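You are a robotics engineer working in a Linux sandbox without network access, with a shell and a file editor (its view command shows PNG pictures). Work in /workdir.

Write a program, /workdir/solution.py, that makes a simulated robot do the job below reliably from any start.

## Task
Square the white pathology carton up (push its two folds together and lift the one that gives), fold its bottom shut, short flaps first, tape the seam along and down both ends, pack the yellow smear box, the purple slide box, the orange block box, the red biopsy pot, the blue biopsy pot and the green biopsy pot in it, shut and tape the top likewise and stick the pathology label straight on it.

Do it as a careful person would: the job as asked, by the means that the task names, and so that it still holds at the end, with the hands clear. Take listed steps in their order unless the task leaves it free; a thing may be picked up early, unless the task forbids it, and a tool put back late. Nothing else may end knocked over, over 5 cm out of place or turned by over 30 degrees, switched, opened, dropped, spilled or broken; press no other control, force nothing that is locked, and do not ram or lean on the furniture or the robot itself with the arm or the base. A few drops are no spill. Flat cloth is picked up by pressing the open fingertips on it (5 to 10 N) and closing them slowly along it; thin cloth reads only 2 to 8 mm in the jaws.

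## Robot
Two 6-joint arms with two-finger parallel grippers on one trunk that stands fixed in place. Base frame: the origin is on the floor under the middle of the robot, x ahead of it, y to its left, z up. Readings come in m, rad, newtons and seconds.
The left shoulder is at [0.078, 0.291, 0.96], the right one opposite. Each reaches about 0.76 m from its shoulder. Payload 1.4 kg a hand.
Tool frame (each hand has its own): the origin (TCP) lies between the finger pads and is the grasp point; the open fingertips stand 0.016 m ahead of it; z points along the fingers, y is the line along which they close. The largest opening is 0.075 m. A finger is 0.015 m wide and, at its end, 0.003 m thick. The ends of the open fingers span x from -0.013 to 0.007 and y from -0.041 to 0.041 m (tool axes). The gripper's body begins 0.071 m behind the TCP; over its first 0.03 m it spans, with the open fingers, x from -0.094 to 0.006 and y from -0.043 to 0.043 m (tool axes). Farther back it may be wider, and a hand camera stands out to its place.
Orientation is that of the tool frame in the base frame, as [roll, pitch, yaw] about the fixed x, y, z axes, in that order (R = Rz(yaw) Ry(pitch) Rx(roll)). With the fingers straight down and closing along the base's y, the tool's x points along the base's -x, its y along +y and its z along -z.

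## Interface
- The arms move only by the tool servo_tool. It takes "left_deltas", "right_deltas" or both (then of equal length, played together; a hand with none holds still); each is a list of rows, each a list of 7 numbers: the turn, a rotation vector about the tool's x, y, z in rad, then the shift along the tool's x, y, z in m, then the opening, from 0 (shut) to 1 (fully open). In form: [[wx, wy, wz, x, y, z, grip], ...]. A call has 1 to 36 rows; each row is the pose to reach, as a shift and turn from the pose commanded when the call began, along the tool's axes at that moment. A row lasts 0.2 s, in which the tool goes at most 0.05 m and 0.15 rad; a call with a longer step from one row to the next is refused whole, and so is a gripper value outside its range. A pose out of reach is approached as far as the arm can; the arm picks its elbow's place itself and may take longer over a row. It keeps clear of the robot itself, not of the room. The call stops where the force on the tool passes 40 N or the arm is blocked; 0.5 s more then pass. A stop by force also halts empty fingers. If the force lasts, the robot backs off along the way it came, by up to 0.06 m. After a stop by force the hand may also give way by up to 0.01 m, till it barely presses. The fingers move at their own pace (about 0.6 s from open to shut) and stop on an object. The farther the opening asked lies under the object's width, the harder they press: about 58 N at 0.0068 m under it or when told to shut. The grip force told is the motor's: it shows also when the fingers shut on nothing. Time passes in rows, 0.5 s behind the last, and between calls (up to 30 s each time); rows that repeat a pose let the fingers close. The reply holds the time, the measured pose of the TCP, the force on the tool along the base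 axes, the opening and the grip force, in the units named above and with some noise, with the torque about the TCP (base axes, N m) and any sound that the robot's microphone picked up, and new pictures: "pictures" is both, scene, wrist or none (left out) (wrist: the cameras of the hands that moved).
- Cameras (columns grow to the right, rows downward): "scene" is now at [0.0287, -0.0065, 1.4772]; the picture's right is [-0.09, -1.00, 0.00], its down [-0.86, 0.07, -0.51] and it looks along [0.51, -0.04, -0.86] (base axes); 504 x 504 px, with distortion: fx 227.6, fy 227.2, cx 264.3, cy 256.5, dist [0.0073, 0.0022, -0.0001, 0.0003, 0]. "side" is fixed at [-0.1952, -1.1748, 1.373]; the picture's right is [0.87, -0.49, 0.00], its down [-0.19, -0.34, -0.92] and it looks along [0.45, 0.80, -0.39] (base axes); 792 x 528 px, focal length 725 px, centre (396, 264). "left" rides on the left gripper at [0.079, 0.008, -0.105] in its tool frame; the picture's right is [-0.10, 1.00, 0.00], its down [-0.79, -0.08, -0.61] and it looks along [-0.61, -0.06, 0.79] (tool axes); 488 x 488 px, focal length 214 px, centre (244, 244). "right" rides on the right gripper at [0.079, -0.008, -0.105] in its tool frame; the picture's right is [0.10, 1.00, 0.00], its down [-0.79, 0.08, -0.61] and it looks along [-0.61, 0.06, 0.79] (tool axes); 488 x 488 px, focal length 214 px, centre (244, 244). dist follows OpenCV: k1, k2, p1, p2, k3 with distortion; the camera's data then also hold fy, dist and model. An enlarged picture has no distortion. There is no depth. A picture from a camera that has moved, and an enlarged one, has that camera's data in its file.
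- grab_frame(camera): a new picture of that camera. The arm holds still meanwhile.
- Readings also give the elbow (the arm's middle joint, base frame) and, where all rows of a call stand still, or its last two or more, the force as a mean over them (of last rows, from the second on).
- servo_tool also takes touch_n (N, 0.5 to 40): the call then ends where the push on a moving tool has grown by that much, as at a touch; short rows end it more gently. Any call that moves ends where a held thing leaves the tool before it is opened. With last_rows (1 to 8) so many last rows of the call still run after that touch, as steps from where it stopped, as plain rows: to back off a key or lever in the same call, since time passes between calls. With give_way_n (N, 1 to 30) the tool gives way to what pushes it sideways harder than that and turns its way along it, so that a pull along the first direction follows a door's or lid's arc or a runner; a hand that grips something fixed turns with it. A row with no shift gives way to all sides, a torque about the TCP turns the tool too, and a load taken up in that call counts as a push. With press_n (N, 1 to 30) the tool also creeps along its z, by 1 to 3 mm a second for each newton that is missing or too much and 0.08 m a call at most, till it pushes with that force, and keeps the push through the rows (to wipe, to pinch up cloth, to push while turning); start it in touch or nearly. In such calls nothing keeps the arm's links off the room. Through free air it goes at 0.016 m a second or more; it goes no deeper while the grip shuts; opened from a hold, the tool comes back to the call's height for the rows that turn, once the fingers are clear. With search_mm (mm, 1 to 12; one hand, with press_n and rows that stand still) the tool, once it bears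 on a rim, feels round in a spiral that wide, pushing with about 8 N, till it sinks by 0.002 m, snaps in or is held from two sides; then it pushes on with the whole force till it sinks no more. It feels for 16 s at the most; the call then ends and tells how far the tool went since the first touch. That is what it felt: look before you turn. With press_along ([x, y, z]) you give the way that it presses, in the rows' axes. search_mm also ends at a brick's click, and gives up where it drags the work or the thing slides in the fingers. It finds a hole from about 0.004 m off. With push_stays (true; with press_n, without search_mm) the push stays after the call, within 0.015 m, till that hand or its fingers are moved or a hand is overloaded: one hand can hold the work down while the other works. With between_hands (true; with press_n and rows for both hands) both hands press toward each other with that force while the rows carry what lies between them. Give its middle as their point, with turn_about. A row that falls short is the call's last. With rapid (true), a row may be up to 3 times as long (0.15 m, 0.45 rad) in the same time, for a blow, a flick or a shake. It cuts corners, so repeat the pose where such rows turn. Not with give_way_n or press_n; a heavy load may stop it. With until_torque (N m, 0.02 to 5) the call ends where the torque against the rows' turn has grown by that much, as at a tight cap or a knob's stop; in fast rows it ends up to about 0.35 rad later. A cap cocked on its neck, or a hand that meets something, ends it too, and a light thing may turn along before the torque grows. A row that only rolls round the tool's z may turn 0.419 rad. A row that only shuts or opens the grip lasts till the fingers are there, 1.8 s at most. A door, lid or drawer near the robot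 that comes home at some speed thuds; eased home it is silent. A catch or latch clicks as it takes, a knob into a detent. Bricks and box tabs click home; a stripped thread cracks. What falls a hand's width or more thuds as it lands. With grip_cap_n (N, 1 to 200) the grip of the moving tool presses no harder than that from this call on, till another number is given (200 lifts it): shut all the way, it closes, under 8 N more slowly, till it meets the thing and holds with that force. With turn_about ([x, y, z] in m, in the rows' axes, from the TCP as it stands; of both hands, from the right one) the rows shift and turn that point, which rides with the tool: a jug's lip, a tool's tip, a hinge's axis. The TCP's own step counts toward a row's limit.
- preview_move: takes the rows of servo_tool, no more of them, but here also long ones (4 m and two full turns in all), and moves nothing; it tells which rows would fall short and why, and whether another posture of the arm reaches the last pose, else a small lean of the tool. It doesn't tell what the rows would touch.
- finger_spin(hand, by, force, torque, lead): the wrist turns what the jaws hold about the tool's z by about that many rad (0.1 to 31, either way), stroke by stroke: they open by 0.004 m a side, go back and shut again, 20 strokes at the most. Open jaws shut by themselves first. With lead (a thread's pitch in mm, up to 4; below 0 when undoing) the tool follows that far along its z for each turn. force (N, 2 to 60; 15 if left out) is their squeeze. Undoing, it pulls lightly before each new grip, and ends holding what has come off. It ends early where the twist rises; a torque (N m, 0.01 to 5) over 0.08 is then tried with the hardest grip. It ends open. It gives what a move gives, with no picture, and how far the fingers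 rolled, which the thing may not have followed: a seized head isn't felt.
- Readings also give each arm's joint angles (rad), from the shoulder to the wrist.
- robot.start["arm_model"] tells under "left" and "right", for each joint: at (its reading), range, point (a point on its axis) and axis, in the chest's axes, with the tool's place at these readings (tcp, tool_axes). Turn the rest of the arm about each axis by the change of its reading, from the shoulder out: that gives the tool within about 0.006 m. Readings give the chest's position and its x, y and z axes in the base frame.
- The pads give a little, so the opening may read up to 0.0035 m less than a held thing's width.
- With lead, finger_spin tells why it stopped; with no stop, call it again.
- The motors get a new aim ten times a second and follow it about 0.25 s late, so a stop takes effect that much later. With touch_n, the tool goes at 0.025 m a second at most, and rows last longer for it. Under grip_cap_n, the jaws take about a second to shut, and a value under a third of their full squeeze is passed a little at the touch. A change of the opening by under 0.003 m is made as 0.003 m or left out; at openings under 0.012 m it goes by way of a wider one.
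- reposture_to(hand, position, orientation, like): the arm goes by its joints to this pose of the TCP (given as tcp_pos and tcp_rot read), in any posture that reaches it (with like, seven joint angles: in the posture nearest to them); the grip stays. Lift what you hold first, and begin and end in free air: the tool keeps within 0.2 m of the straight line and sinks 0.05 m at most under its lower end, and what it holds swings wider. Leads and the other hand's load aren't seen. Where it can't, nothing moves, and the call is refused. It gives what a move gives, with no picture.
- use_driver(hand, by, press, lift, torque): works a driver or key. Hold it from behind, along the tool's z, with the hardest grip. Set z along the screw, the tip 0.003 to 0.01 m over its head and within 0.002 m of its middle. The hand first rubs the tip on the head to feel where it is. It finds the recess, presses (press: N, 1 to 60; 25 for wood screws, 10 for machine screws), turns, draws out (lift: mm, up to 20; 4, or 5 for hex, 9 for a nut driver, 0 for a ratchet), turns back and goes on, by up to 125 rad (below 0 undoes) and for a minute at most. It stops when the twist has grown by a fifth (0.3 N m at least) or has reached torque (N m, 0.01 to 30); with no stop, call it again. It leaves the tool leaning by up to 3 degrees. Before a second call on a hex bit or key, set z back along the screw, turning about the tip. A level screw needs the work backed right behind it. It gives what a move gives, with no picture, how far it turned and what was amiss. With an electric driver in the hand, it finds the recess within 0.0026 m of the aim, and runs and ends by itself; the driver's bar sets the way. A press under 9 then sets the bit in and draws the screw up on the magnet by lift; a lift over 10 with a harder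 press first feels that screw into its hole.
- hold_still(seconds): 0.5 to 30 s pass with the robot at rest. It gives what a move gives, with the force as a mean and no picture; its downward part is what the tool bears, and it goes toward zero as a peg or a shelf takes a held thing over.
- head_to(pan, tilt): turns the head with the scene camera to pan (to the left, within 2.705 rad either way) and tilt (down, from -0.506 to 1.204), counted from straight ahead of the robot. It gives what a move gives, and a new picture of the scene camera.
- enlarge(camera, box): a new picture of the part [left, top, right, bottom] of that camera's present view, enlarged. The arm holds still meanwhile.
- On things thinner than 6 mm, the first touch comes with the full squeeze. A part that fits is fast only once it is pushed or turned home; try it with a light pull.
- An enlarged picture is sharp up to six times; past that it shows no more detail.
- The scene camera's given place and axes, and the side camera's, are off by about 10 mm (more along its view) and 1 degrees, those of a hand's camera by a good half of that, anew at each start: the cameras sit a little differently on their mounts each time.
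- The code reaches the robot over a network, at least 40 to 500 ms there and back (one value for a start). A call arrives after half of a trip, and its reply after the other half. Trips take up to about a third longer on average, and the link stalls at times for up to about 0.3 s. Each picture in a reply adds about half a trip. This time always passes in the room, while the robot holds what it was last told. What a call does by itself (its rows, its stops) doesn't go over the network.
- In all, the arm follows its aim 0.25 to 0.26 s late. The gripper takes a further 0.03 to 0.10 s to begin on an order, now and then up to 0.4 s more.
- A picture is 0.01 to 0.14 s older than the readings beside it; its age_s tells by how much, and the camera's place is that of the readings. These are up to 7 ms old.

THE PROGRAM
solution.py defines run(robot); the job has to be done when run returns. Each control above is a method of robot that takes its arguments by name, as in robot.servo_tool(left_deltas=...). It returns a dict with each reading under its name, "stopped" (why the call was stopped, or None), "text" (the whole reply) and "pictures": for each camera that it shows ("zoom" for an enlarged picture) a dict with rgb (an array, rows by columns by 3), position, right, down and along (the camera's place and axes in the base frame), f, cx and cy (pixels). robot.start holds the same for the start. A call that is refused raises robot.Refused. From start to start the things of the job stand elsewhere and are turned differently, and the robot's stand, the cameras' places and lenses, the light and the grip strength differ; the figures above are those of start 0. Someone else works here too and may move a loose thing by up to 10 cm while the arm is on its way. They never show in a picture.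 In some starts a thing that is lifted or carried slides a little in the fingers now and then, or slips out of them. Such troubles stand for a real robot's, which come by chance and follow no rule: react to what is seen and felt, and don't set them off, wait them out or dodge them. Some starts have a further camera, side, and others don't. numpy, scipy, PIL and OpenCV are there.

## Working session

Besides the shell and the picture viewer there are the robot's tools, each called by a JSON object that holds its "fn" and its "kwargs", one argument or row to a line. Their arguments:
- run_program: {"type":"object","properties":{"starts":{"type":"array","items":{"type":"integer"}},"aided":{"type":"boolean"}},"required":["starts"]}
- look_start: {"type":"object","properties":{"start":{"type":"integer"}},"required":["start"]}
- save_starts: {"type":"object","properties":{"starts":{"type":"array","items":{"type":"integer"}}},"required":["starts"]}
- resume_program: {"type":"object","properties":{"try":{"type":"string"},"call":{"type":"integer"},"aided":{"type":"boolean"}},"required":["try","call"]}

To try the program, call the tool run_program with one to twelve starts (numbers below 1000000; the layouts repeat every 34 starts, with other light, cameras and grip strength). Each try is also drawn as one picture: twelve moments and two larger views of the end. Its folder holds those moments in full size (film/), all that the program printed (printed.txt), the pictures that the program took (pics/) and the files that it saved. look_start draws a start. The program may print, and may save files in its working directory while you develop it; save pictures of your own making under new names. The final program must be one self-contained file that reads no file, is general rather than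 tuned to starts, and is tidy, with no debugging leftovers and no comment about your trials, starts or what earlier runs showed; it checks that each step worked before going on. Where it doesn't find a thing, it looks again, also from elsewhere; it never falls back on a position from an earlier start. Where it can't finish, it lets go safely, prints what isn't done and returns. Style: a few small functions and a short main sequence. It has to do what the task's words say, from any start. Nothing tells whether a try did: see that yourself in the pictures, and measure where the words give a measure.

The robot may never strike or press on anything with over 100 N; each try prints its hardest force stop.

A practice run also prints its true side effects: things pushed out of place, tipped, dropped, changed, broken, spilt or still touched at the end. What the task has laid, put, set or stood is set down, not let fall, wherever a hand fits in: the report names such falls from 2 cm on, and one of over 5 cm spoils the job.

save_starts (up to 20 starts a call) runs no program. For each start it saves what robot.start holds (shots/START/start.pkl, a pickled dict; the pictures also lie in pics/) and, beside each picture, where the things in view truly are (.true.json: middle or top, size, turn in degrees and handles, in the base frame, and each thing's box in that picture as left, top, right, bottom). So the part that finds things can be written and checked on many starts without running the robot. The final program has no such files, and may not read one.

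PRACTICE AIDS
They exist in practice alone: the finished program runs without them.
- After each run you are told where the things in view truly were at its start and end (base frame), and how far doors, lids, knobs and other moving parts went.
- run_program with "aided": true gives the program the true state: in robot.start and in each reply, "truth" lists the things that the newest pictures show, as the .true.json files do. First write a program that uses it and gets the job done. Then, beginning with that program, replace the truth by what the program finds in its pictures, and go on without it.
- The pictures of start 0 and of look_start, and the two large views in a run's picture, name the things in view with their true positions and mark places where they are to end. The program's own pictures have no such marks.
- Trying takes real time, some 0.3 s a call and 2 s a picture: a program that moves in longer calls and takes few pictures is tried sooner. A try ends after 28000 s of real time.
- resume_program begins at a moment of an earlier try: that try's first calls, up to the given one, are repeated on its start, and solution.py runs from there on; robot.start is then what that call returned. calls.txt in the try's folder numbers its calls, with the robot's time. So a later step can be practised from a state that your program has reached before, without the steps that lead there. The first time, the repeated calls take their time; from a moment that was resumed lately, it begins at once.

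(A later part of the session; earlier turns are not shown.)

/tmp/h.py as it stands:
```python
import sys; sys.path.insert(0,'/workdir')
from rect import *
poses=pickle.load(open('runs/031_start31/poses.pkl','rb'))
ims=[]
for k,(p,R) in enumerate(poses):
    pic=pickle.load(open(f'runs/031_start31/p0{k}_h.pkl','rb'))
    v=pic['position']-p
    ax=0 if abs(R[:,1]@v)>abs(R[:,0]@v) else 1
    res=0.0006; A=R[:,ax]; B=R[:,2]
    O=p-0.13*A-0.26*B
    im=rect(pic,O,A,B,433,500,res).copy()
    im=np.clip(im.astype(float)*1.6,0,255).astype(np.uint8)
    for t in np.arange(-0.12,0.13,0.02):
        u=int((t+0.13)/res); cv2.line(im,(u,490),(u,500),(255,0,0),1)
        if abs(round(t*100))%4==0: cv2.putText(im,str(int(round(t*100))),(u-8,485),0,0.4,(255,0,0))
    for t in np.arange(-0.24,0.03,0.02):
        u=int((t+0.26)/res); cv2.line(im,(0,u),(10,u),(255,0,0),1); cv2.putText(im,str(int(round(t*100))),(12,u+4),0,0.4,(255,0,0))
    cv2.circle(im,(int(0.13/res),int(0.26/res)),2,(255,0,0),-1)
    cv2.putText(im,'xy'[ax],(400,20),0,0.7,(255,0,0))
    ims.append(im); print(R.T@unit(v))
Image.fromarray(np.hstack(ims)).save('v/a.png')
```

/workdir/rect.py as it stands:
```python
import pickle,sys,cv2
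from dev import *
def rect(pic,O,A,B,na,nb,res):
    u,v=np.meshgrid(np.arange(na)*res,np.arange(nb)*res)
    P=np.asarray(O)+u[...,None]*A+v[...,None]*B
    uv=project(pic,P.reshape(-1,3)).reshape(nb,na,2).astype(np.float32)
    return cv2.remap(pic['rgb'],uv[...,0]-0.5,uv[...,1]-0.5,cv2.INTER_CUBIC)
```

```bash
cd /workdir; cat src/b_eyes.py src/b_scene.py
```

```text
# ---------------------------------------------------------------- pictures

def outline(*polygons):
    """The sides of polygons, as segments."""
    return np.concatenate([np.stack([p, np.roll(p, -1, 0)], 1) for p in map(np.asarray, polygons)])


def rectangle(centre, a, b):
    return np.asarray(centre) + np.array([[-1, -1], [1, -1], [1, 1], [-1, 1]]) @ np.array([a, b])


def circle(centre, radius, axes=np.eye(3), count=24):
    angles = np.arange(count) * 360 / count
    return centre + radius * np.column_stack([cosd(angles), sind(angles)]) @ axes.T[:2]


class View:
    """A picture and its camera. mount is the camera's own shift and turn; blind holds the spheres that cover the arms."""

    def __init__(self, picture, mount, blind=beads()):
        self.given = np.array(picture['position']), np.column_stack([picture[k] for k in ('right', 'down', 'along')])
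        self.focal = np.array([picture['f'], picture.get('fy', picture['f'])])
        self.centre = np.array([picture['cx'], picture['cy']]) - 0.5
        self.rgb, self.blind = picture['rgb'].astype(np.float32), blind
        self.tone = cv2.GaussianBlur(np.log(self.rgb + 15), (0, 0), 0.8)
        self.place(mount)

    def place(self, mount):
        eye, axes = self.given
        self.eye, self.axes = eye + axes @ mount[:3], axes @ turn(mount[3:])

    def project(self, points):
        local = (points - self.eye) @ self.axes
        return self.centre + self.focal * local[..., :2] / local[..., 2:]

    def on_level(self, pixels, z):
        rays = np.concatenate([(pixels - self.centre) / self.focal, np.ones(np.shape(pixels)[:-1] + (1,))], -1) @ self.axes.T
        return self.eye + rays * (z - self.eye[2]) / rays[..., 2:]

    def pixel_size(self, point):
        return (point - self.eye) @ self.axes[:, 2] / self.focal[0]

    def sample(self, image, pixels, border=cv2.BORDER_REPLICATE):
        flat = pixels.reshape(len(pixels), -1, 2).astype(np.float32)
        return cv2.remap(image, flat, None, cv2.INTER_LINEAR, borderMode=border).reshape(pixels.shape[:-1] + image.shape[2:])

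    def shows(self, points, panels=np.zeros((0, 4, 3))):
        """Which points lie in the picture, and behind neither an arm nor one of these parallelograms."""
        pixels, rays = self.project(points), points - self.eye
        seen = ((pixels > 3) & (pixels < np.array(self.rgb.shape[1::-1]) - 4)).all(-1)
        far, spheres = np.linalg.norm(rays, axis=1)[:, None], self.blind[:, :3] - self.eye
        along = rays @ spheres.T / far
        seen &= ~(((spheres ** 2).sum(1) - along ** 2 < self.blind[:, 3] ** 2) & (along < far + self.blind[:, 3])).any(1)
        for corner, a, _, b in panels:
            basis = np.linalg.inv(np.column_stack([a - corner, b - corner, unit(np.cross(a - corner, b - corner))]))
            start, step = basis @ (self.eye - corner), rays @ basis.T
            t = -start[2] / step[:, 2]
            hit = start[:2] + t[:, None] * step[:, :2]
            seen &= ~((t > 0) & (t < 1 - 0.004 / far[:, 0]) & ((hit > -0.01) & (hit < 1.01)).all(1))
        return seen

    def marks(self, segments, panels):
        """Visible places on the segments: their segment, how far along it they lie, and the normal in the picture."""
        ends = self.project(segments)
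        runs = ends[:, 1] - ends[:, 0]
        lengths = np.linalg.norm(runs, axis=1) + 1e-9
        counts = np.ceil(lengths / 9).astype(int)
        index = np.repeat(np.arange(len(segments)), counts)
        share = np.concatenate([(np.arange(n) + 0.5) / n for n in counts])[:, None]
        seen = self.shows(between(segments, index, share), panels)
        return index[seen], share[seen], (runs / lengths[:, None])[index[seen]] @ np.array([[0, 1], [-1, 0]])

    def edges(self, pixels, normals, reach):
        """For each place, how many pixels along its normal the best edge lies, and how strong that is."""
        steps = np.arange(-reach - 2, reach + 3)
        across = pixels[:, None] + steps[:, None] * normals[:, None]
        profile = np.mean([self.sample(self.tone, across + k * normals[:, None, ::-1] * [1, -1]) for k in (-2, 0, 2)], 0)
        slope = np.linalg.norm(profile[:, 2:] - profile[:, :-2], axis=-1)
        before, here, after = slope[:, :-2], slope[:, 1:-1], slope[:, 2:]
        best = ((here >= before) * (here >= after) * np.sqrt(here) * np.exp(-(steps[2:-2] / reach) ** 2)).argmax(1)
        before, here, after = (a[np.arange(len(best)), best] for a in (before, here, after))
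        peak = (here >= before) & (here >= after)
        return best - reach + peak * 0.5 * (after - before) / (np.abs(2 * here - before - after) + 1e-6), here * peak

    def support(self, segments, panels, part):
        """How many places on a part of a wire model lie on clear edges, less half of those that do not."""
        index, share, normals = self.marks(segments[part], panels)
        if not len(index):
            return 0
        strength = self.edges(self.project(between(segments[part], index, share)), normals, 2)[1]
        return (np.clip(strength / 0.15, 0, 1.2) - 0.2).sum()

    def search(self, shape, guess, span, swing):
        """The place (x, y, angle, ...) within span and swing of the guess where most of a wire model lies on edges."""
        step = max(0.004, span / 24)
        blur = step / self.pixel_size(np.r_[guess[:2], 0.8])
        dx, dy = (cv2.Sobel(self.tone, -1, *order) / 4 for order in ((1, 0), (0, 1)))
        maps = [np.clip(np.linalg.norm(dx * cosd(a) + dy * sind(a), axis=-1) / 0.08 - 0.4, 0, 1) *
                (np.linalg.norm(dx * cosd(a) + dy * sind(a), axis=-1) > 1.8 * np.linalg.norm(dx * sind(a) - dy * cosd(a), axis=-1))
                for a in range(0, 180, 15)]
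        maps = np.array([cv2.GaussianBlur(cv2.dilate(cv2.medianBlur(m.astype(np.float32), 3), np.ones((1 + int(blur),) * 2)), (0, 0), blur / 2) for m in maps])
        maps[:, [0, -1]] = maps[:, :, [0, -1]] = 0
        line = np.arange(-span, span + step / 2, step)
        shifts = np.stack(np.meshgrid(line, line, [0]), -1).reshape(-1, 1, 3)
        found = []
        for angle in guess[2] + np.arange(-swing, swing + 1, 3):
            values = np.r_[guess[:2], angle, guess[3:]]
            segments, panels = shape(values)
            index, share, normals = self.marks(segments, panels)
            pixels = np.clip(self.project(between(segments, index, share) + shifts).round().astype(int), 0, np.array(maps.shape[:0:-1]) - 1)
            scores = maps[np.round(bearing(normals.T) / 15).astype(int) % 12, pixels[..., 1], pixels[..., 0]].sum(1) / (len(index) + 20)
            values[:2] += shifts[scores.argmax(), 0, :2]
            found.append((scores.max(), values))
        return max(found, key=lambda pair: pair[0])[1]


def between(segments, index, share):
    return segments[index, 0] * (1 - share) + segments[index, 1] * share


def fit(shape, guess, spread, views, reaches=(10, 6, 4, 3)):
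    """Draw a wire model onto the edges in the views. Gives its values, and for each segment its places seen and those found."""
    values, spread = np.array(guess, float), np.array(spread, float)
    for reach in reaches:
        segments, panels = shape(values)
        marks = [(view, *view.marks(segments, panels)) for view in views]
        marks = [mark for mark in marks if len(mark[1])]
        if not marks:
            return values, np.zeros(len(segments)), np.zeros(len(segments))
        wanted, strength = np.hstack([view.edges(view.project(between(segments, i, s)), n, reach) for view, i, s, n in marks])

        def across(x):
            segments = shape(x)[0]
            return np.concatenate([(view.project(between(segments, i, s)) * n).sum(1) for view, i, s, n in marks])

        slopes = np.column_stack([across(values + 0.01 * d) - across(values - 0.01 * d) for d in np.diag(spread)]) / 0.02
        trust, step = np.clip(strength / 0.06 - 0.5, 0, 1), np.zeros(len(values))
        for scale in np.geomspace(reach, reach / 4, 6):
            weighted = slopes.T * trust / (1 + ((wanted - slopes @ step) / scale) ** 2) ** 2 / 4
            step = np.linalg.solve(weighted @ slopes + np.eye(len(step)), weighted @ wanted + (guess - values) / spread)
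        values = values + step * spread
    index = np.concatenate([mark[1] for mark in marks])
    found = (trust > 0.2) & (np.abs(wanted - slopes @ step) < 2)
    return values, np.bincount(index, minlength=len(segments)), np.bincount(index, found, len(segments))


# ---------------------------------------------------------------- the things

NO_PANELS = np.zeros((0, 4, 3))
FAR, LEFT, NEAR, RIGHT = range(4)
UPTURNED, UPRIGHT, LYING = TABLE + 0.177, TABLE + 0.1025, TABLE + 0.153
ITEMS = {'yellow smear box': (50, (0.08, 0.04, 0.022)), 'purple slide box': (270, (0.082, 0.034, 0.03)),
         'orange block box': (23, (0.062, 0.046, 0.034)), 'red biopsy pot': (0, (0.042, 0.042, 0.042)),
         'blue biopsy pot': (218, (0.042, 0.042, 0.042)), 'green biopsy pot': (138, (0.042, 0.042, 0.042))}


class Pose:
    """A place with level axes U and V, turned by angle."""

    def __init__(self, centre, angle, height):
        self.top, self.angle = np.r_[centre[:2], height], angle
        self.axes = yawed(angle)
        self.U, self.V, _ = self.axes.T

    @property
    def values(self):
        return np.r_[self.top[:2], self.angle]

    def at(self, u, v, z):
        return self.top + self.axes @ (u, v, z)

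    def moved(self, u, v, z=0, angle=0):
        return Pose(self.at(u, v, 0), self.angle + angle, self.top[2] + z)

    def raised(self, height):
        return Pose(self.top, self.angle, height)

    def off(self, other):
        return np.linalg.norm(self.top - other.top) + 0.002 * abs(wrap(self.angle - other.angle))

    def block(self, u, v, low, high):
        return self.at(0, 0, (low + high) / 2), self.axes, np.array([u, v, (high - low) / 2])

    def spread(self, points):
        return self.top + np.asarray(points) @ self.axes.T


def grid(*lines):
    return np.stack(np.meshgrid(*lines), -1).reshape(-1, len(lines))


def patch(u, v, z=0):
    return grid(np.linspace(-u, u, 9), np.linspace(-v, v, 9), [z])


def poses_spread(places, points):
    """The points as they lie for each of many places (x, y, angle)."""
    return places[:, None] * [1, 1, 0] + points @ turn(np.radians(-places[:, 2:]) * Z)


def placed(values, height, segments, panels=NO_PANELS):
    pose = Pose(values, values[2], height)
    return pose.spread(segments), pose.spread(panels)


def flat_wire(values):
    """The flat carton: U runs from its bottom flaps to its top flaps, V along its walls; last come the two slots."""
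    slots = [[(0.055 * s, 0.035 + v, 0), (0.1265 * s, 0.035 + v, 0)] for s in (-1, 1) for v in (-0.003, 0.003)]
    return placed(values, TABLE + 0.009, np.vstack([outline(rectangle((0, 0, 0), (0.1265, 0, 0), (0, 0.183, 0))), slots]))


def carton_wire(values, height):
    """The squared carton, from its rim's middle (its upper wall's when it lies, open end to the robot), skew and four flap angles."""
    skew, flaps = values[3], values[4:]
    rim = rectangle((0, 0, 0), 0.0765 * np.array([cosd(skew), sind(skew), 0]), (0, 0.1115, 0))[[1, 2, 3, 0]]
    drop = (0.177 if height == LYING else height - TABLE) * Z
    panels = []
    for a, b, angle in zip(rim, np.roll(rim, -1, 0), flaps):
        run = unit(b - a)
        out = 0.076 * (cosd(angle) * Z + sind(angle) * np.cross(Z, run))
        panels += [[a + 0.003 * run, a + 0.003 * run + out, b - 0.003 * run + out, b - 0.003 * run], [a, a - drop, b - drop, b]]
    panels = np.array(panels)
    if height == LYING:
        panels = (panels - rim[:2].mean(0) + 0.0505 * Z) @ turn([0, np.pi / 2, 0]) + 0.0765 * (cosd(skew) - 1) * Z
    return placed(values, height, outline(*panels), panels)


def item_wire(values, size):
    top = rectangle((0, 0, 0), (size[0] / 2, 0, 0), (0, size[1] / 2, 0))
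    if size[0] == size[1]:
        return placed(values, TABLE + 0.004 + size[2], outline(*(circle(-z * Z, size[0] / 2, count=16) for z in (0, 0.011))), [top])
    panels = np.array([top] + [[a, b, b - size[2] * Z, a - size[2] * Z] for a, b in outline(top)])
    return placed(values, TABLE + 0.004 + size[2], outline(*panels), panels)


def gun_wire(values):
    """The tape gun, from the middle of its handle: U points to the roller, and the roll is on the side of V."""
    rings = [circle(np.array([0.128, 0.026, 0.028]), r) for r in (0.054, 0.037)] + [circle(np.array([0.235, -0.034, 0.028]), 0.012, count=8)]
    return placed(values, TABLE + 0.029, outline(rectangle((0.007, 0, 0.013), (0.0645, 0, 0), (0, 0.0105, 0)), *rings))


def label_wire(values):
    """The label, whose free end points against U, and the top of its feeder."""
    label = rectangle((0, 0, 0), (0.057, 0, 0), (0, 0.038, 0))
    return placed(values, TABLE + 0.075, np.vstack([outline(label), outline(rectangle((0.029, 0, 0), (0.055, 0, 0), (0, 0.059, 0)))[:3]]))


def hued(rgb, hue, within=14, least=0.42):
    h, s, v = np.moveaxis(cv2.cvtColor(rgb.reshape(1, -1, 3) / 255, cv2.COLOR_RGB2HSV).reshape(rgb.shape), -1, 0)
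    return (np.abs(wrap(h - hue)) < within) & (s > least) & (v > 0.18)


def pale(rgb):
    """Pixels of the carton's colour."""
    return (rgb.min(-1) > 0.84 * rgb.max(-1)) & (rgb[..., 0] > 0.94 * rgb[..., 1]) & (rgb.max(-1) > 95)


class Scene:
    """What the head camera shows, and where the things were last seen."""
    CELL = 0.004
    GRID = np.stack(np.meshgrid(np.arange(0.1, 1.0, CELL), np.arange(-0.85, 0.85, CELL), [0], indexing='ij'), -1)[:, :, 0]

    def __init__(self, bot):
        self.bot, self.mount, self.gains = bot, np.zeros(6), np.ones(3)
        self.box = self.gun = self.label = None
        self.items = {}

    def view(self, picture):
        blind = np.vstack([np.column_stack(arm.body(arm.q)) + [0, 0, 0, 0.01] for arm in self.bot.arm.values()])
        return View(dict(picture, rgb=picture['rgb'] * self.gains), self.mount, blind)

    def look(self, point, size, pan=None):
        """An enlarged picture of so many metres round a point."""
        way = np.asarray(point) - [0, 0, 1.48]
        tilt = min(1.2, np.arctan2(-way[2], np.hypot(*way[:2]) - 0.03))
        whole = self.view(self.bot.call('head_to', pan=float(np.radians(bearing(way)) if pan is None else pan), tilt=float(tilt))['pictures']['scene'])
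        half = min(size / 2 / whole.pixel_size(point), len(whole.rgb) / 2 - 1)
        middle = np.clip(whole.project(np.array(point)), half, len(whole.rgb) - half)
        box = np.r_[middle - half, middle + half].astype(int).tolist()
        return self.view(self.bot.call('enlarge', camera='scene', box=box)['pictures']['zoom'])

    def plan(self, view, z):
        """The picture as seen from above, for things of this height."""
        return view.sample(view.rgb, view.project(self.GRID + z * Z), cv2.BORDER_CONSTANT)

    def cells(self, points):
        return np.round((points[..., :2] - self.GRID[0, 0, :2]) / self.CELL).astype(np.int32)

    def depth(self, mask):
        """How deep each cell lies in the mask."""
        inner, outer = (cv2.distanceTransform(m.astype(np.uint8), cv2.DIST_L2, 5) for m in (mask > 0, mask == 0))
        return self.CELL * (inner - outer)

    def room(self, points, firm, avoid):
        """How far the points keep from what stands on the table and from the blocks to avoid; the firm ones also from its edge."""
        i, j = np.moveaxis(np.clip(self.cells(points), 0, np.array(self.free.shape) - 1), -1, 0)
        gaps = [self.free[i, j], self.inside[i, j] + np.where(firm, 0.04, 1), *(distance(points, block) for block in avoid)]
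        return np.min(gaps, axis=(0, -1))

    def lack(self, places, u, v):
        """For places (x, y, angle) of a rectangle on the table, how much room is wanting."""
        points = poses_spread(places, patch(u, v, TABLE + 0.025))
        gun = [self.bot.things[name] for name in ('gun', 'handle') if name in self.bot.things]
        return (0.04 - self.room(points, True, gun)).clip(0)

    def spot(self, wanted, u, v, swing=0):
        """The pose next to the wanted one that has room for a rectangle."""
        line = np.arange(-0.15, 0.151, 0.01)
        offsets = grid(line, line, np.arange(-swing, swing + 1, 5))
        cost = np.linalg.norm(offsets * [1, 1, 0.002], axis=1) + 8 * self.lack(wanted.values + offsets, u, v)
        values = wanted.values + offsets[cost.argmin()]
        return Pose(values, values[2], wanted.top[2])

    def calibrate(self):
        """Find how the head camera sits on its mount from the outline of the robot's own platform, and its colour cast."""
        views = [self.look([0.1, y, 0.85], 0.9, pan) for y, pan in ((0.25, 1.3), (-0.25, -1.3), (0, 0))]

        def platform(mount):
            for view in views:
                view.place(mount)
            return outline(rectangle((0.0426, 0, 0.854), (0.1216, 0, 0), (0, 0.4354, 0))), NO_PANELS

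        self.mount, seen, found = fit(platform, np.zeros(6), [0.02] * 3 + [0.03] * 3, views, (24, 16, 10, 6, 3, 3))
        if found.sum() < 0.5 * seen.sum():
            raise Trouble('the head camera cannot be calibrated')
        middle = self.plan(views[-1], TABLE)[70:150, 100:320]
        self.gains = np.array([137, 168, 157]) / np.median(middle[hued(middle, 145, 45, 0.09)], 0)

    def patches(self, mask, size):
        """The middles of the patches on the table that fill a square of this size best."""
        fill = cv2.blur((mask & self.table).astype(np.float32), (round(size / self.CELL) | 1,) * 2)
        fill = cv2.GaussianBlur(fill, (0, 0), 1.5)
        for _ in range(3):
            middle = self.GRID.reshape(-1, 3)[fill.argmax()]
            if fill.max() > 0.15:
                yield middle[:2]
            fill[np.linalg.norm(self.GRID - middle, axis=-1) < size + 0.03] = 0

    def locate(self, name, wire, size, last, hints, proves, spread=()):
        """Fit a wire model where the thing was last; else at the hints from a wide picture, then again with the hands aside."""
        def guesses():
            if last is not None:
                yield last
            for pan in (0, -0.5, 0.5):
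                view = self.look([0.45, 0, TABLE], 1.6, pan)
                for hint in hints(view):
                    yield view.search(wire, *hint)
                self.bot.park()

        for guess in guesses():
            view = self.look(wire(guess)[0].mean((0, 1)), size)
            values, seen, found = fit(wire, view.search(wire, guess, 0.028, 9), [0.01, 0.01, 4, *spread], [view], (7, 4, 3))
            dev("fit", name, view, wire, values, seen, found)
            values = proves(view, values, found.sum() / (seen.sum() + 4))
            if values is not None:
                return values
        raise Trouble(f'the {name} is not seen')

    def find_flat(self):
        def hints(view):
            plan = self.plan(view, TABLE)
            return [(np.r_[p, 0], 0.06, 90) for p in self.patches(pale(plan) & (plan.max(-1) > 140) & self.near, 0.25)]

        def proves(view, values, share):
            ways = [values, values + [0, 0, 180]]
            slots = [view.sample(view.tone, view.project(flat_wire(way)[0][4:].reshape(2, 4, 3).mean(1))).sum() for way in ways]
            return ways[np.argmin(slots)] if share > 0.65 else None

        values = self.locate('flat carton', flat_wire, 0.55, self.box and self.box.values, hints, proves)
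        return self.expect_box(Pose(values, wrap(values[2]), TABLE))

    def find_box(self):
        """The squared carton, with its skew and the angles of its flaps."""
        height = self.box.top[2]
        guess = np.r_[self.box.values, self.skew, self.flaps]

        def wire(values):
            return carton_wire(values, height)

        def proves(view, values, share):
            for k in range(3, 8):
                tried, part = (np.arange(-36, 37, 2), slice(None)) if k == 3 else (np.arange(-18, 110, 3), slice(8 * k - 32, 8 * k - 29))
                scores = [view.support(*wire(np.r_[values[:k], a, values[k + 1:]]), part) for a in tried]
                values[k] = tried[np.argmax((np.array(scores) + 3) * (1 + (k > 3) * np.exp(-((tried - guess[k]) / 12) ** 2)))]
            values, seen, found = fit(wire, values, [0.005, 0.005, 2, 3, 3, 3, 3, 3], [view], (4, 3))
            dev("fit", "carton2", view, wire, values, seen, found)
            return values if found.sum() > 0.6 * (seen.sum() + 10) else None

        values = self.locate('carton', wire, 0.46, guess, lambda view: [(guess, 0.13, 45)], proves, (4, 8, 8, 8, 8))
        return self.expect_box(Pose(values, values[2], height), values[3], values[4:])

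    def expect_box(self, box, skew=0, flaps=(0, 0, 0, 0)):
        self.box, self.skew, self.flaps = box, skew, np.array(flaps, float)
        standing = 0.08, 0.113, -0.18, 0.004 + 0.076 * cosd(min(flaps))
        self.bot.things['carton'] = box.block(*{TABLE: (0.127, 0.186, 0, 0.012), LYING: (0.127, 0.113, -0.16, 0.003)}.get(box.top[2], standing))
        return box

    def expect_flap(self, flap, angle):
        self.flaps[flap] = angle
        self.expect_box(self.box, self.skew, self.flaps)

    def find_gun(self):
        def hints(view):
            hubs = self.patches(hued(self.plan(view, TABLE + 0.057), 0), 0.06)
            return [(np.r_[hub - (yawed(a) @ [0.128, 0.026, 0])[:2], a], 0.05, 24) for hub in list(hubs)[:1]
                    for a in [max(range(-180, 180, 6), key=lambda a: self.coloured(view, Pose(hub, a, TABLE + 0.04).moved(-0.12, -0.026), 0.06, 0.008, 0))]]

        def proves(view, values, share):
            return values if share > 0.6 and self.coloured(view, Pose(values, values[2], TABLE + 0.042), 0.05, 0.006, 0) > 0.4 else None

        values = self.locate('tape gun', gun_wire, 0.42, self.gun and self.gun.values, hints, proves)
        return self.expect_gun(Pose(values, values[2], TABLE + 0.029))

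    def expect_gun(self, gun):
        self.gun = gun
        self.bot.things['gun'] = gun.moved(0.16, 0.016).block(0.088, 0.063, -0.03, 0.03)
        self.bot.things['handle'] = gun.block(0.07, 0.011, -0.03, 0.015)
        return gun

    def find_label(self):
        def hints(view):
            return [(np.r_[p, 0], 0.08, 180) for p in self.patches(self.plan(view, TABLE + 0.06).max(-1) < 80, 0.15)]

        values = self.locate('label', label_wire, 0.42, self.label and self.label.values, hints, lambda view, values, share: values if share > 0.65 else None)
        return self.expect_label(Pose(values, values[2], TABLE + 0.075))

    def expect_label(self, label):
        self.label, self.bot.things['feeder'] = label, label.moved(0.025, 0).block(0.06, 0.06, -0.075, 0)
        return label

    def find_item(self, name):
        hue, size = ITEMS[name]
        top, last = TABLE + 0.004 + size[2], self.items.get(name)

        def hints(view):
            mask = hued(self.plan(view, top), hue, 11 + hue / 20, 0.35 if hue in (0, 138) else 0.2) & self.near
            mask &= distance(self.GRID + top * Z, self.gun.moved(0.09, 0.016).block(0.155, 0.063, -1, 1)) > 0.02
            return [(np.r_[p, 0], 0.024, 90 * (size[0] > size[1])) for p in self.patches(mask, size[1] + 0.01)]

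        def proves(view, values, share):
            return values if share > 0.52 and self.coloured(view, Pose(values, values[2], top), 0.45 * size[0], 0.45 * size[1], hue) > 0.25 else None

        values = self.locate(name, lambda values: item_wire(values, size), 0.36, last and last.values, hints, proves)
        return self.expect_item(name, Pose(values, values[2], top))

    def expect_item(self, name, item):
        size = ITEMS[name][1]
        self.items[name], self.bot.things[name] = item, item.block(size[0] / 2, size[1] / 2, -size[2], 0)
        return item

    def coloured(self, view, pose, u, v, hue):
        """How much of what shows of a level rectangle has this hue."""
        points = pose.spread(patch(u, v))
        seen = view.shows(points)
        return hued(view.sample(view.rgb, view.project(points)), hue, 11 + hue / 20, 0.35 if hue in (0, 138) else 0.12)[seen].sum() / (seen.sum() + 4)

    def survey(self):
        """Find the table, the things of the job, and what else stands on it."""
        view = self.look([0.45, 0, TABLE], 1.8, 0)
        plan = self.plan(view, TABLE)
        green = cv2.morphologyEx((hued(plan, 155, 28, 0.1) & ~hued(plan, 155, 28, 0.4)).astype(np.uint8), cv2.MORPH_OPEN, np.ones((3, 3)))
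        parts = cv2.connectedComponents(green)[1]
        green = (parts == 1 + np.bincount(parts.ravel())[1:].argmax()).astype(np.uint8)
        self.table = cv2.fillConvexPoly(np.zeros_like(green), cv2.convexHull(cv2.findNonZero(green)), 1) > 0
        self.near = self.GRID[..., 0] < 0.72
        self.find_flat()
        self.home = self.find_gun()
        self.find_label()
        for name in ITEMS:
            self.find_item(name)
        for name in ('carton', 'gun', 'handle'):
            centre, axes, half = self.bot.things[name]
            corners = centre + (np.array(list(np.ndindex(2, 2, 2))) * 2 - 1) * (half + 0.012) @ axes.T
            cv2.fillConvexPoly(green, cv2.convexHull(self.cells(view.on_level(view.project(corners), TABLE))[:, ::-1].copy()), 1)
        self.free = self.depth(cv2.morphologyEx(green, cv2.MORPH_CLOSE, np.ones((3, 3))) | ~self.table)
        self.inside = self.depth(self.table)
```

```bash
cd /workdir; cat h.py
```

```text
"""dev harness"""
import os, sys, pickle, json, time, traceback
from PIL import Image
import main as m
from main import *
np.set_printoptions(precision=3, suppress=True, linewidth=200)
def ii(v): return '[' + ' '.join(str(int(round(x))) for x in np.ravel(v)) + ']'
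def short(n): return n.replace('white pathology carton', 'C')
def conf(): return json.load(open('/workdir/conf.json'))
G = {}
def line():
    f = sys._getframe(2)
    while f.f_code.co_name in ('go', 'both', 'track', 'move', 'travel', 'approach', 'park'): f = f.f_back
    return f'{f.f_code.co_name[:8]}:{f.f_lineno}'
class DevBot(Bot):
    def __init__(self, robot):
        self.n = 0; self.T = {}; self.fresh = []; self.stage = ''; self.worst = {}; self.pn = 0
        Bot.__init__(self, robot); self.upd(robot.start); self.side = robot.start['pictures'].get('side')
    @property
    def fake(self): return isinstance(self.robot, Fake)
    def upd(self, r):
        if r.get('pictures') and r.get('truth') is not None:
            self.fresh = [short(t['name']) for t in r['truth']]
            for t in r['truth']: self.T[short(t['name'])] = t
    def call(self, name, **kw):
        reply = Bot.call(self, name, **kw); self.n += 1; self.upd(reply)
        odd = [l for l in reply.get('text', '').split('\n') if l and not l.startswith(('time', 'left_', 'right_', 'chest', 'head', 'left joints', 'right joints', 'heard', 'stops so far'))]
        if odd and name not in ('enlarge', 'grab_frame', 'head_to'): print('   NOTE', self.n, self.stage, str(odd)[:200])
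        if self.heard('thud') or self.heard('crack'): print('   SOUND', self.n, self.stage, self.sounds())
        return reply
    def move(self, paths, **kw):
        ok = Bot.move(self, paths, **kw)
        if self.fake:
            for h in paths:
                but = [k for k in self.things if k in ('carton', 'table', *G.get('skip', ()))] + (['gun', 'handle'] if line().startswith(('take_gun', 'lay_gun')) else [])
                g = float(self.clearance(h, self.arm[h].wanted, but=but)); s = self.arm[h].chain.slack(self.arm[h].wanted)
                if os.environ.get('GAPS'): print(line(), h[0], round(g, 3), round(s, 2), end=' | ')
                for key, val in ((h[0] + 'gap', g), (h[0] + 'slack', s)):
                    if val < self.worst.get(key, (9,))[0]: self.worst[key] = (round(float(val), 3), line())
        return ok
    def route(self, h, goal, grip, but):
        a = self.arm[h]; w = Bot.route(self, h, goal, grip, but); extra = np.linalg.norm(np.diff(np.vstack([a.wanted, w]), axis=0), axis=1).sum() - np.linalg.norm(goal - a.wanted)
        if extra > max(0.8, self.worst.get('detour', (0,))[0]): self.worst['detour'] = (round(float(extra), 1), line())
        return w
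    def sounds(self): return ' '.join(l[7:] for l in self.last['text'].split('\n') if l.startswith('heard'))
    def angles(self):
        T = self.T; return ' '.join(f"{''.join(w[0] for w in k.split()[1:])}={T[k]['now']:.0f}" for k in sorted(self.fresh) if 'now' in T[k] and k.startswith('C '))
    def save(self, name, rgb, **data):
        Image.fromarray(rgb).save(f'p{self.pn:03d}_{name}.png')
        if data: pickle.dump(dict(data, truth={k: self.T[k] for k in self.fresh}, q={h: (a.q, a.width) for h, a in self.arm.items()}, stage=self.stage), open(f'p{self.pn:03d}_{name}.pkl', 'wb'))
        self.pn += 1
def peek(name, P, size=0.5, cam='side'):
    bot, scene = G['bot'], G['scene']; P = np.array(P, float)
    if cam in HANDS: pic = bot.call('grab_frame', camera=cam)['pictures'][cam]
    elif cam == 'side' and bot.side:
        v = View(bot.side, np.zeros(6)); u, w = v.project(P); H, W = v.rgb.shape[:2]; h = min(size / 2 / v.pixel_size(P), W / 2 - 1); hv = h * H / W
        u = np.clip(u, h, W - h); w = np.clip(w, hv, H - hv); pic = bot.call('enlarge', camera=cam, box=[int(u - h), int(w - hv), int(u + h), int(w + hv)])['pictures']['zoom']
    else: pic = scene.look(P, size).picture
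    bot.save(name, pic['rgb'], pic=pic, mount=scene.mount, gains=scene.gains, box=scene.box)
def draw(view, out, col=(255, 0, 255)):
    img = np.ascontiguousarray(view.rgb.clip(0, 255).astype(np.uint8)); i, s, n = view.marks(*out)
    for u, v in view.project(between(out[0], i, s)): cv2.circle(img, (int(u + .5), int(v + .5)), 1, col, -1)
    return img
def dev(tag, *x):
    bot, scene = G['bot'], G['scene']; talk = bot.stage in conf()['talk']
    if tag == 'rest' and (talk or bot.fake): bot.worst['rest'] = (ii(x[0] * [100, 100, 1]), round(float(x[1]), 3))
    if bot.fake: return
    if tag == 'fit':
        name, view, wire, values, seen, found = x; share = found.sum() / (seen.sum() + 1e-9)
        if name != 'carton': bot.save('fit_' + name.split()[0], draw(view, wire(values)), pic=view.picture, blind=view.blind, mount=scene.mount, gains=scene.gains, values=values, box=scene.box, flaps=getattr(scene, 'flaps', None))
        if name != 'carton' and (talk or share < 0.66): print('   fit', bot.pn - 1, name[:8], f'{share:.2f}/{seen.sum():.0f}', ii(values * np.r_[1000, 1000, np.ones(len(values) - 2)]), bot.angles() if name == 'carton2' else '')
        return
    if not talk or tag == 'rest': return
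    if tag == 'roll': print(f'[{x[0]*1000:.0f} {bot.sounds()}]', end=''); return
    if tag == 'say': print('  ', *[v if isinstance(v, str) else np.round(v, 3) for v in x]); return
    snd = bot.sounds(); offs = [h[0] + ii((a.at - a.goal) * 1000) for h, a in bot.arm.items() if a.push.any() or a.weight or a.error() > 0.004]
    if tag == 'roller':
        a = bot.arm['right']; peek(tag, a.at + 0.08 * Z, 0.42, 'scene'); g = bot.T.get('red tape gun')
        if 'red tape gun' in bot.fresh:
            H, C = np.array(g['handles'][0]), np.array(g['centre']); R = a.rot @ GRIPPED; H0 = a.pos - R @ [0.04, 0, 0]; dH, dC = H - H0, C - H0 - R @ [0.0937, 0.016, 0]
            print('   roller true-reading', ii((dH + (dC - dH) * 2.5) @ scene.box.axes * 1000))
        return
    if tag == 'peek': tag = x[0]; peek(*x); x = ()
    else: peek(tag, scene.box.top, 0.55)
    t = bot.T.get('C', {}); print('  ', bot.pn - 1, tag, *[np.round(v, 3) for v in x], snd, bot.angles(), *((t['centre'], t['yaw'], t['tilt']) if 'C' in bot.fresh else ()), *offs)
m.dev = dev
class DevScene(Scene):
    def view(self, picture):
        v = Scene.view(self, picture); v.picture = picture; return v
class FakeScene(Scene):
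    def calibrate(self): pass
    def survey(self):
        D = pickle.load(open(f'/workdir/fake/{self.layout}.pkl', 'rb')); self.free, self.inside = D['free'], D['inside']
        self.expect_box(D['box']); self.home = self.expect_gun(D['gun']); self.expect_label(D['label'])
        for k, p in D['items'].items(): self.expect_item(k, p)
    def find_flat(self): return self.box
    def find_box(self): return self.box
    def find_gun(self): return self.gun
    def find_label(self): return self.label
    def find_item(self, name): return self.items[name]
class Fake:
    def __init__(self, start): self.start = start; self.bot = None
    def __getattr__(self, name):
        def f(**kw):
            r = dict(self.bot.last, stopped=None, truth=None, text='', pictures={})
            if name == 'servo_tool':
                for h in HANDS:
                    st = np.diff(np.vstack([np.zeros(7), kw.get(h + '_deltas', [[0] * 7])]), axis=0)
                    if np.linalg.norm(st[:, 3:6], axis=1).max() > 0.15 or np.linalg.norm(st[:, :3], axis=1).max() > 0.45: print('STEP too long', h, self.bot.stage)
            for h, a in self.bot.arm.items():
                r[h + '_tcp_pos'] = a.p; r[h + '_tcp_rot'] = Rotation.from_matrix(a.R).as_euler('xyz'); r[h + '_joint angles'] = np.insert(a.wanted, 2, 0)
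            return r
        return f
def staged(robot, layout=None, quiet=False):
    C = conf(); steps = list(m.STEPS); names = [n for n, f in steps]; fake = isinstance(robot, Fake); log = []
    if C.get('only'): steps = [(n, getattr(m, n, None) or dict(steps)[n]) for n in C['only']]
    if C['from'] and not quiet:
        run, stage = C['from'].split(); bot, scene = pickle.load(open(f'/workdir/{run}/ck_{stage}.pkl', 'rb')); bot.robot = robot; bot.pn = 0
        if not C.get('only'): steps = steps[names.index(stage) + 1:]
        if fake: scene.__class__ = FakeScene
    else:
        bot = DevBot(robot); scene = (FakeScene if fake else DevScene)(bot); scene.layout = layout
    if fake: robot.bot = bot
    G.update(bot=bot, scene=scene)
    for name, f in steps:
        bot.stage = name; bot.worst = {}; t = time.time()
        try: f(bot, scene)
        except Trouble as e:
            tb = [x for x in traceback.extract_tb(e.__traceback__) if x.name not in ('staged', '<lambda>', 'go', 'both', 'move', 'travel', 'reach', 'route', '<listcomp>')]
            msg = f"FAIL {name} {' '.join(f'{x.name[:8]}:{x.lineno}' for x in tb)} {e}"
            if quiet: return log + [msg]
            print(msg, 'call', bot.n); break
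        if not fake: bot.robot = None; pickle.dump((bot, scene), open(f'ck_{name}.pkl', 'wb')); bot.robot = robot
        if quiet: log += [f'{name} {k}{v}' for k, v in bot.worst.items() if k == 'detour' and v[0] > 1.5 or k == 'rest' and v[1] < 0.015 or k[1:] == 'gap' and v[0] < float(os.environ.get('G', -0.003)) or k[1:] == 'slack' and v[0] < float(os.environ.get('S', 0.01))]
        elif fake: print('==', name, *[f'{k}={v[0]}@{v[1]}' for k, v in bot.worst.items()], f'{time.time() - t:.1f}s')
        else: print(f'== {name} {bot.n}', end=' ' if name not in C['talk'] else '\n')
        if name == C['until']: break
    return log
def dry(n, quiet=True):
    import h
    return h.staged(h.Fake(pickle.load(open(f'/workdir/shots/{n}/start.pkl', 'rb'))), n, quiet)
if __name__ == '__main__':
    if sys.argv[1:] == ['all']:
        with multiprocessing.Pool(os.cpu_count()) as pool:
            for n, log in enumerate(pool.map(dry, range(34))):
                if log: print(n, *[l.replace("'", '') for l in log], sep=' | ')
    else: dry(int(sys.argv[1]) if len(sys.argv) > 1 else 31, False)
```

```bash
cd /workdir; cat s3.py; ls runs/082_start31 | head -50; cat runs/082_start31/printed.txt | cut -c1-260 | tail -30
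```

```text
from s2 import *
def ev(x,rim,W=18,show=False,T=50):
    cx,cy,th,u,v,yaw,pitch,tilt,gp=x; box=Pose((cx,cy),th,rim); U,V=box.U,box.V; A=turn([0,np.radians(gp),0])@GRIPPED
    Rr.take(4.1,np.array([0.077,0.01,0])@A,gun_shape(0.04,A)); Rr.tip=np.array([0.1945,-0.034,0.002])@A
    gun=lambda t: np.column_stack([-Z,-V,-U])@yawed(t)@A
    F=box.moved(0,0,0,yaw); ql=L.posture(box.at(u,v,0.003),lean(-F.V,F.U,pitch,tilt))
    if ql is None: return -1
    L.aim(ql,0,-W*Z+4*V); al=L.asked; out=[L.chain.slack(L.wanted)*0.3]; blk=box.block(.078,.113,-.18,0); q=None; ncam=2*len(L.FINGER)+len(L.PALM)
    for (vv,z,t,push,hold) in ((-0.15,-0.047,-25,NO_PUSH,0),(-0.125,-0.05,-25,7*V,0),(-0.135,0.02,-25,NO_PUSH,0),(0.098,0.014,38,-8*Z,1),(0.134,0.008,T-4,NO_PUSH,1),(0.125,-0.052,T,-6*V,1),(0.145,0.0,T-8,NO_PUSH,1)):
        q=Rr.posture(box.at(0,vv,z),gun(t))
        if q is None: return -0.5
        Rr.way*=0; Rr.aim(q,0.3,push); c,r=Rr.body(q)
        o=[min(Rr.chain.slack(q),Rr.chain.high[2]-q[2]-0.35)*0.25,min((distance(c,b)-r)[:-6].min() for k,b in bot.things.items() if k!='table')+0.035,(distance(c[:ncam],blk)-r[:ncam]).min()+0.04]
        if hold: g=gaps(ql,q); o+=[g[0],g[1]+0.025,gaps(al,Rr.asked)[0]]
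        out+=o
        if show: print('  ',np.round(o,3))
    return min(out)
if __name__=='__main__':
    rim=(UPTURNED,UPRIGHT)[int(sys.argv[1])]
    bounds=[(.47,.53),(-.06,0),(45,80),(.06,.064),(-.05,.05),(-40,30),(25,48),(-40,-10),(-20,22)]
    rng=np.random.default_rng(0); lo,hi=np.array(bounds).T; x=np.array([.497,-.035,54,.063,0,-10,42,-38,0]); f=ev(x,rim)
    for k in range(900):
        y=np.clip(x+rng.normal(0,1,9)*(hi-lo)*rng.choice([.03,.1,.2])*(rng.random(9)<.5),lo,hi); g=ev(y,rim)
        if g>f: x,f=y,g
    print(rim,round(f,3),x); ev(x,rim,18,True)
calls.txt
film
film.png
p000_fit_tape.pkl
p000_fit_tape.png
p001_fit_tape.pkl
p001_fit_tape.png
p002_fit_carton2.pkl
p002_fit_carton2.png
p003_fit_carton2.pkl
p003_fit_carton2.png
p004_held.pkl
p004_held.png
p005_fit_carton2.pkl
p005_fit_carton2.png
p006_roller.pkl
p006_roller.png
p007_beside.pkl
p007_beside.png
p008_roller.pkl
p008_roller.png
pics
printed.txt
solution.py
   fit 0 tape gun 0.83/150 [297 -389 53] 
   fit 1 tape gun 0.90/122 [295 -388 53] 
   fit 2 carton2 0.84/329 [493 -37 54 1 34 83 40 91] bbf=36 fbf=39 lbf=87 ltf=-0 lw=89
   fit 3 carton2 0.90/277 [494 -38 54 0 34 78 39 0] bbf=36 bw=91 fbf=39 lbf=87 lw=89 rbf=87
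   4 held  bbf=90 bw=91 fbf=90 lbf=90 lw=89 rbf=90 [0.45, -0.101, 0.866] -36.0 90 l[-3 -1 -6] r[2 -2 -1]
   fit 5 carton2 0.94/264 [493 -38 54 0 87 93 87 41] bbf=90 bw=91 fbf=90 lbf=90 lw=89 rbf=90
   roller true-reading [-2 0 1]
[0 ][0 rip][1 ][2 ][2 rip][0 ][2 rip][2 rip][2 rip][2 rip][3 rip]   7 beside  bbf=90 bw=91 fbf=90 lbf=90 lw=89 rbf=90 [0.451, -0.1, 0.866] -36.0 90 l[-1 1 -9] r[-3 1 0]
[2 rip][2 rip][1 rip][-1 rip][-1 rip][-1 rip]   roller true-reading [13 1 1]
   NOTE 306 tape ['right hand out of reach, approached as far as the arm can: row 9 (row 9: the arm would meet the other arm; short by 0.008 m and 0.017 rad)']
[8 ][21 ][71 rip]FAIL tape tape:1239 roll_alo:1198 the roller lost the carton call 309
```

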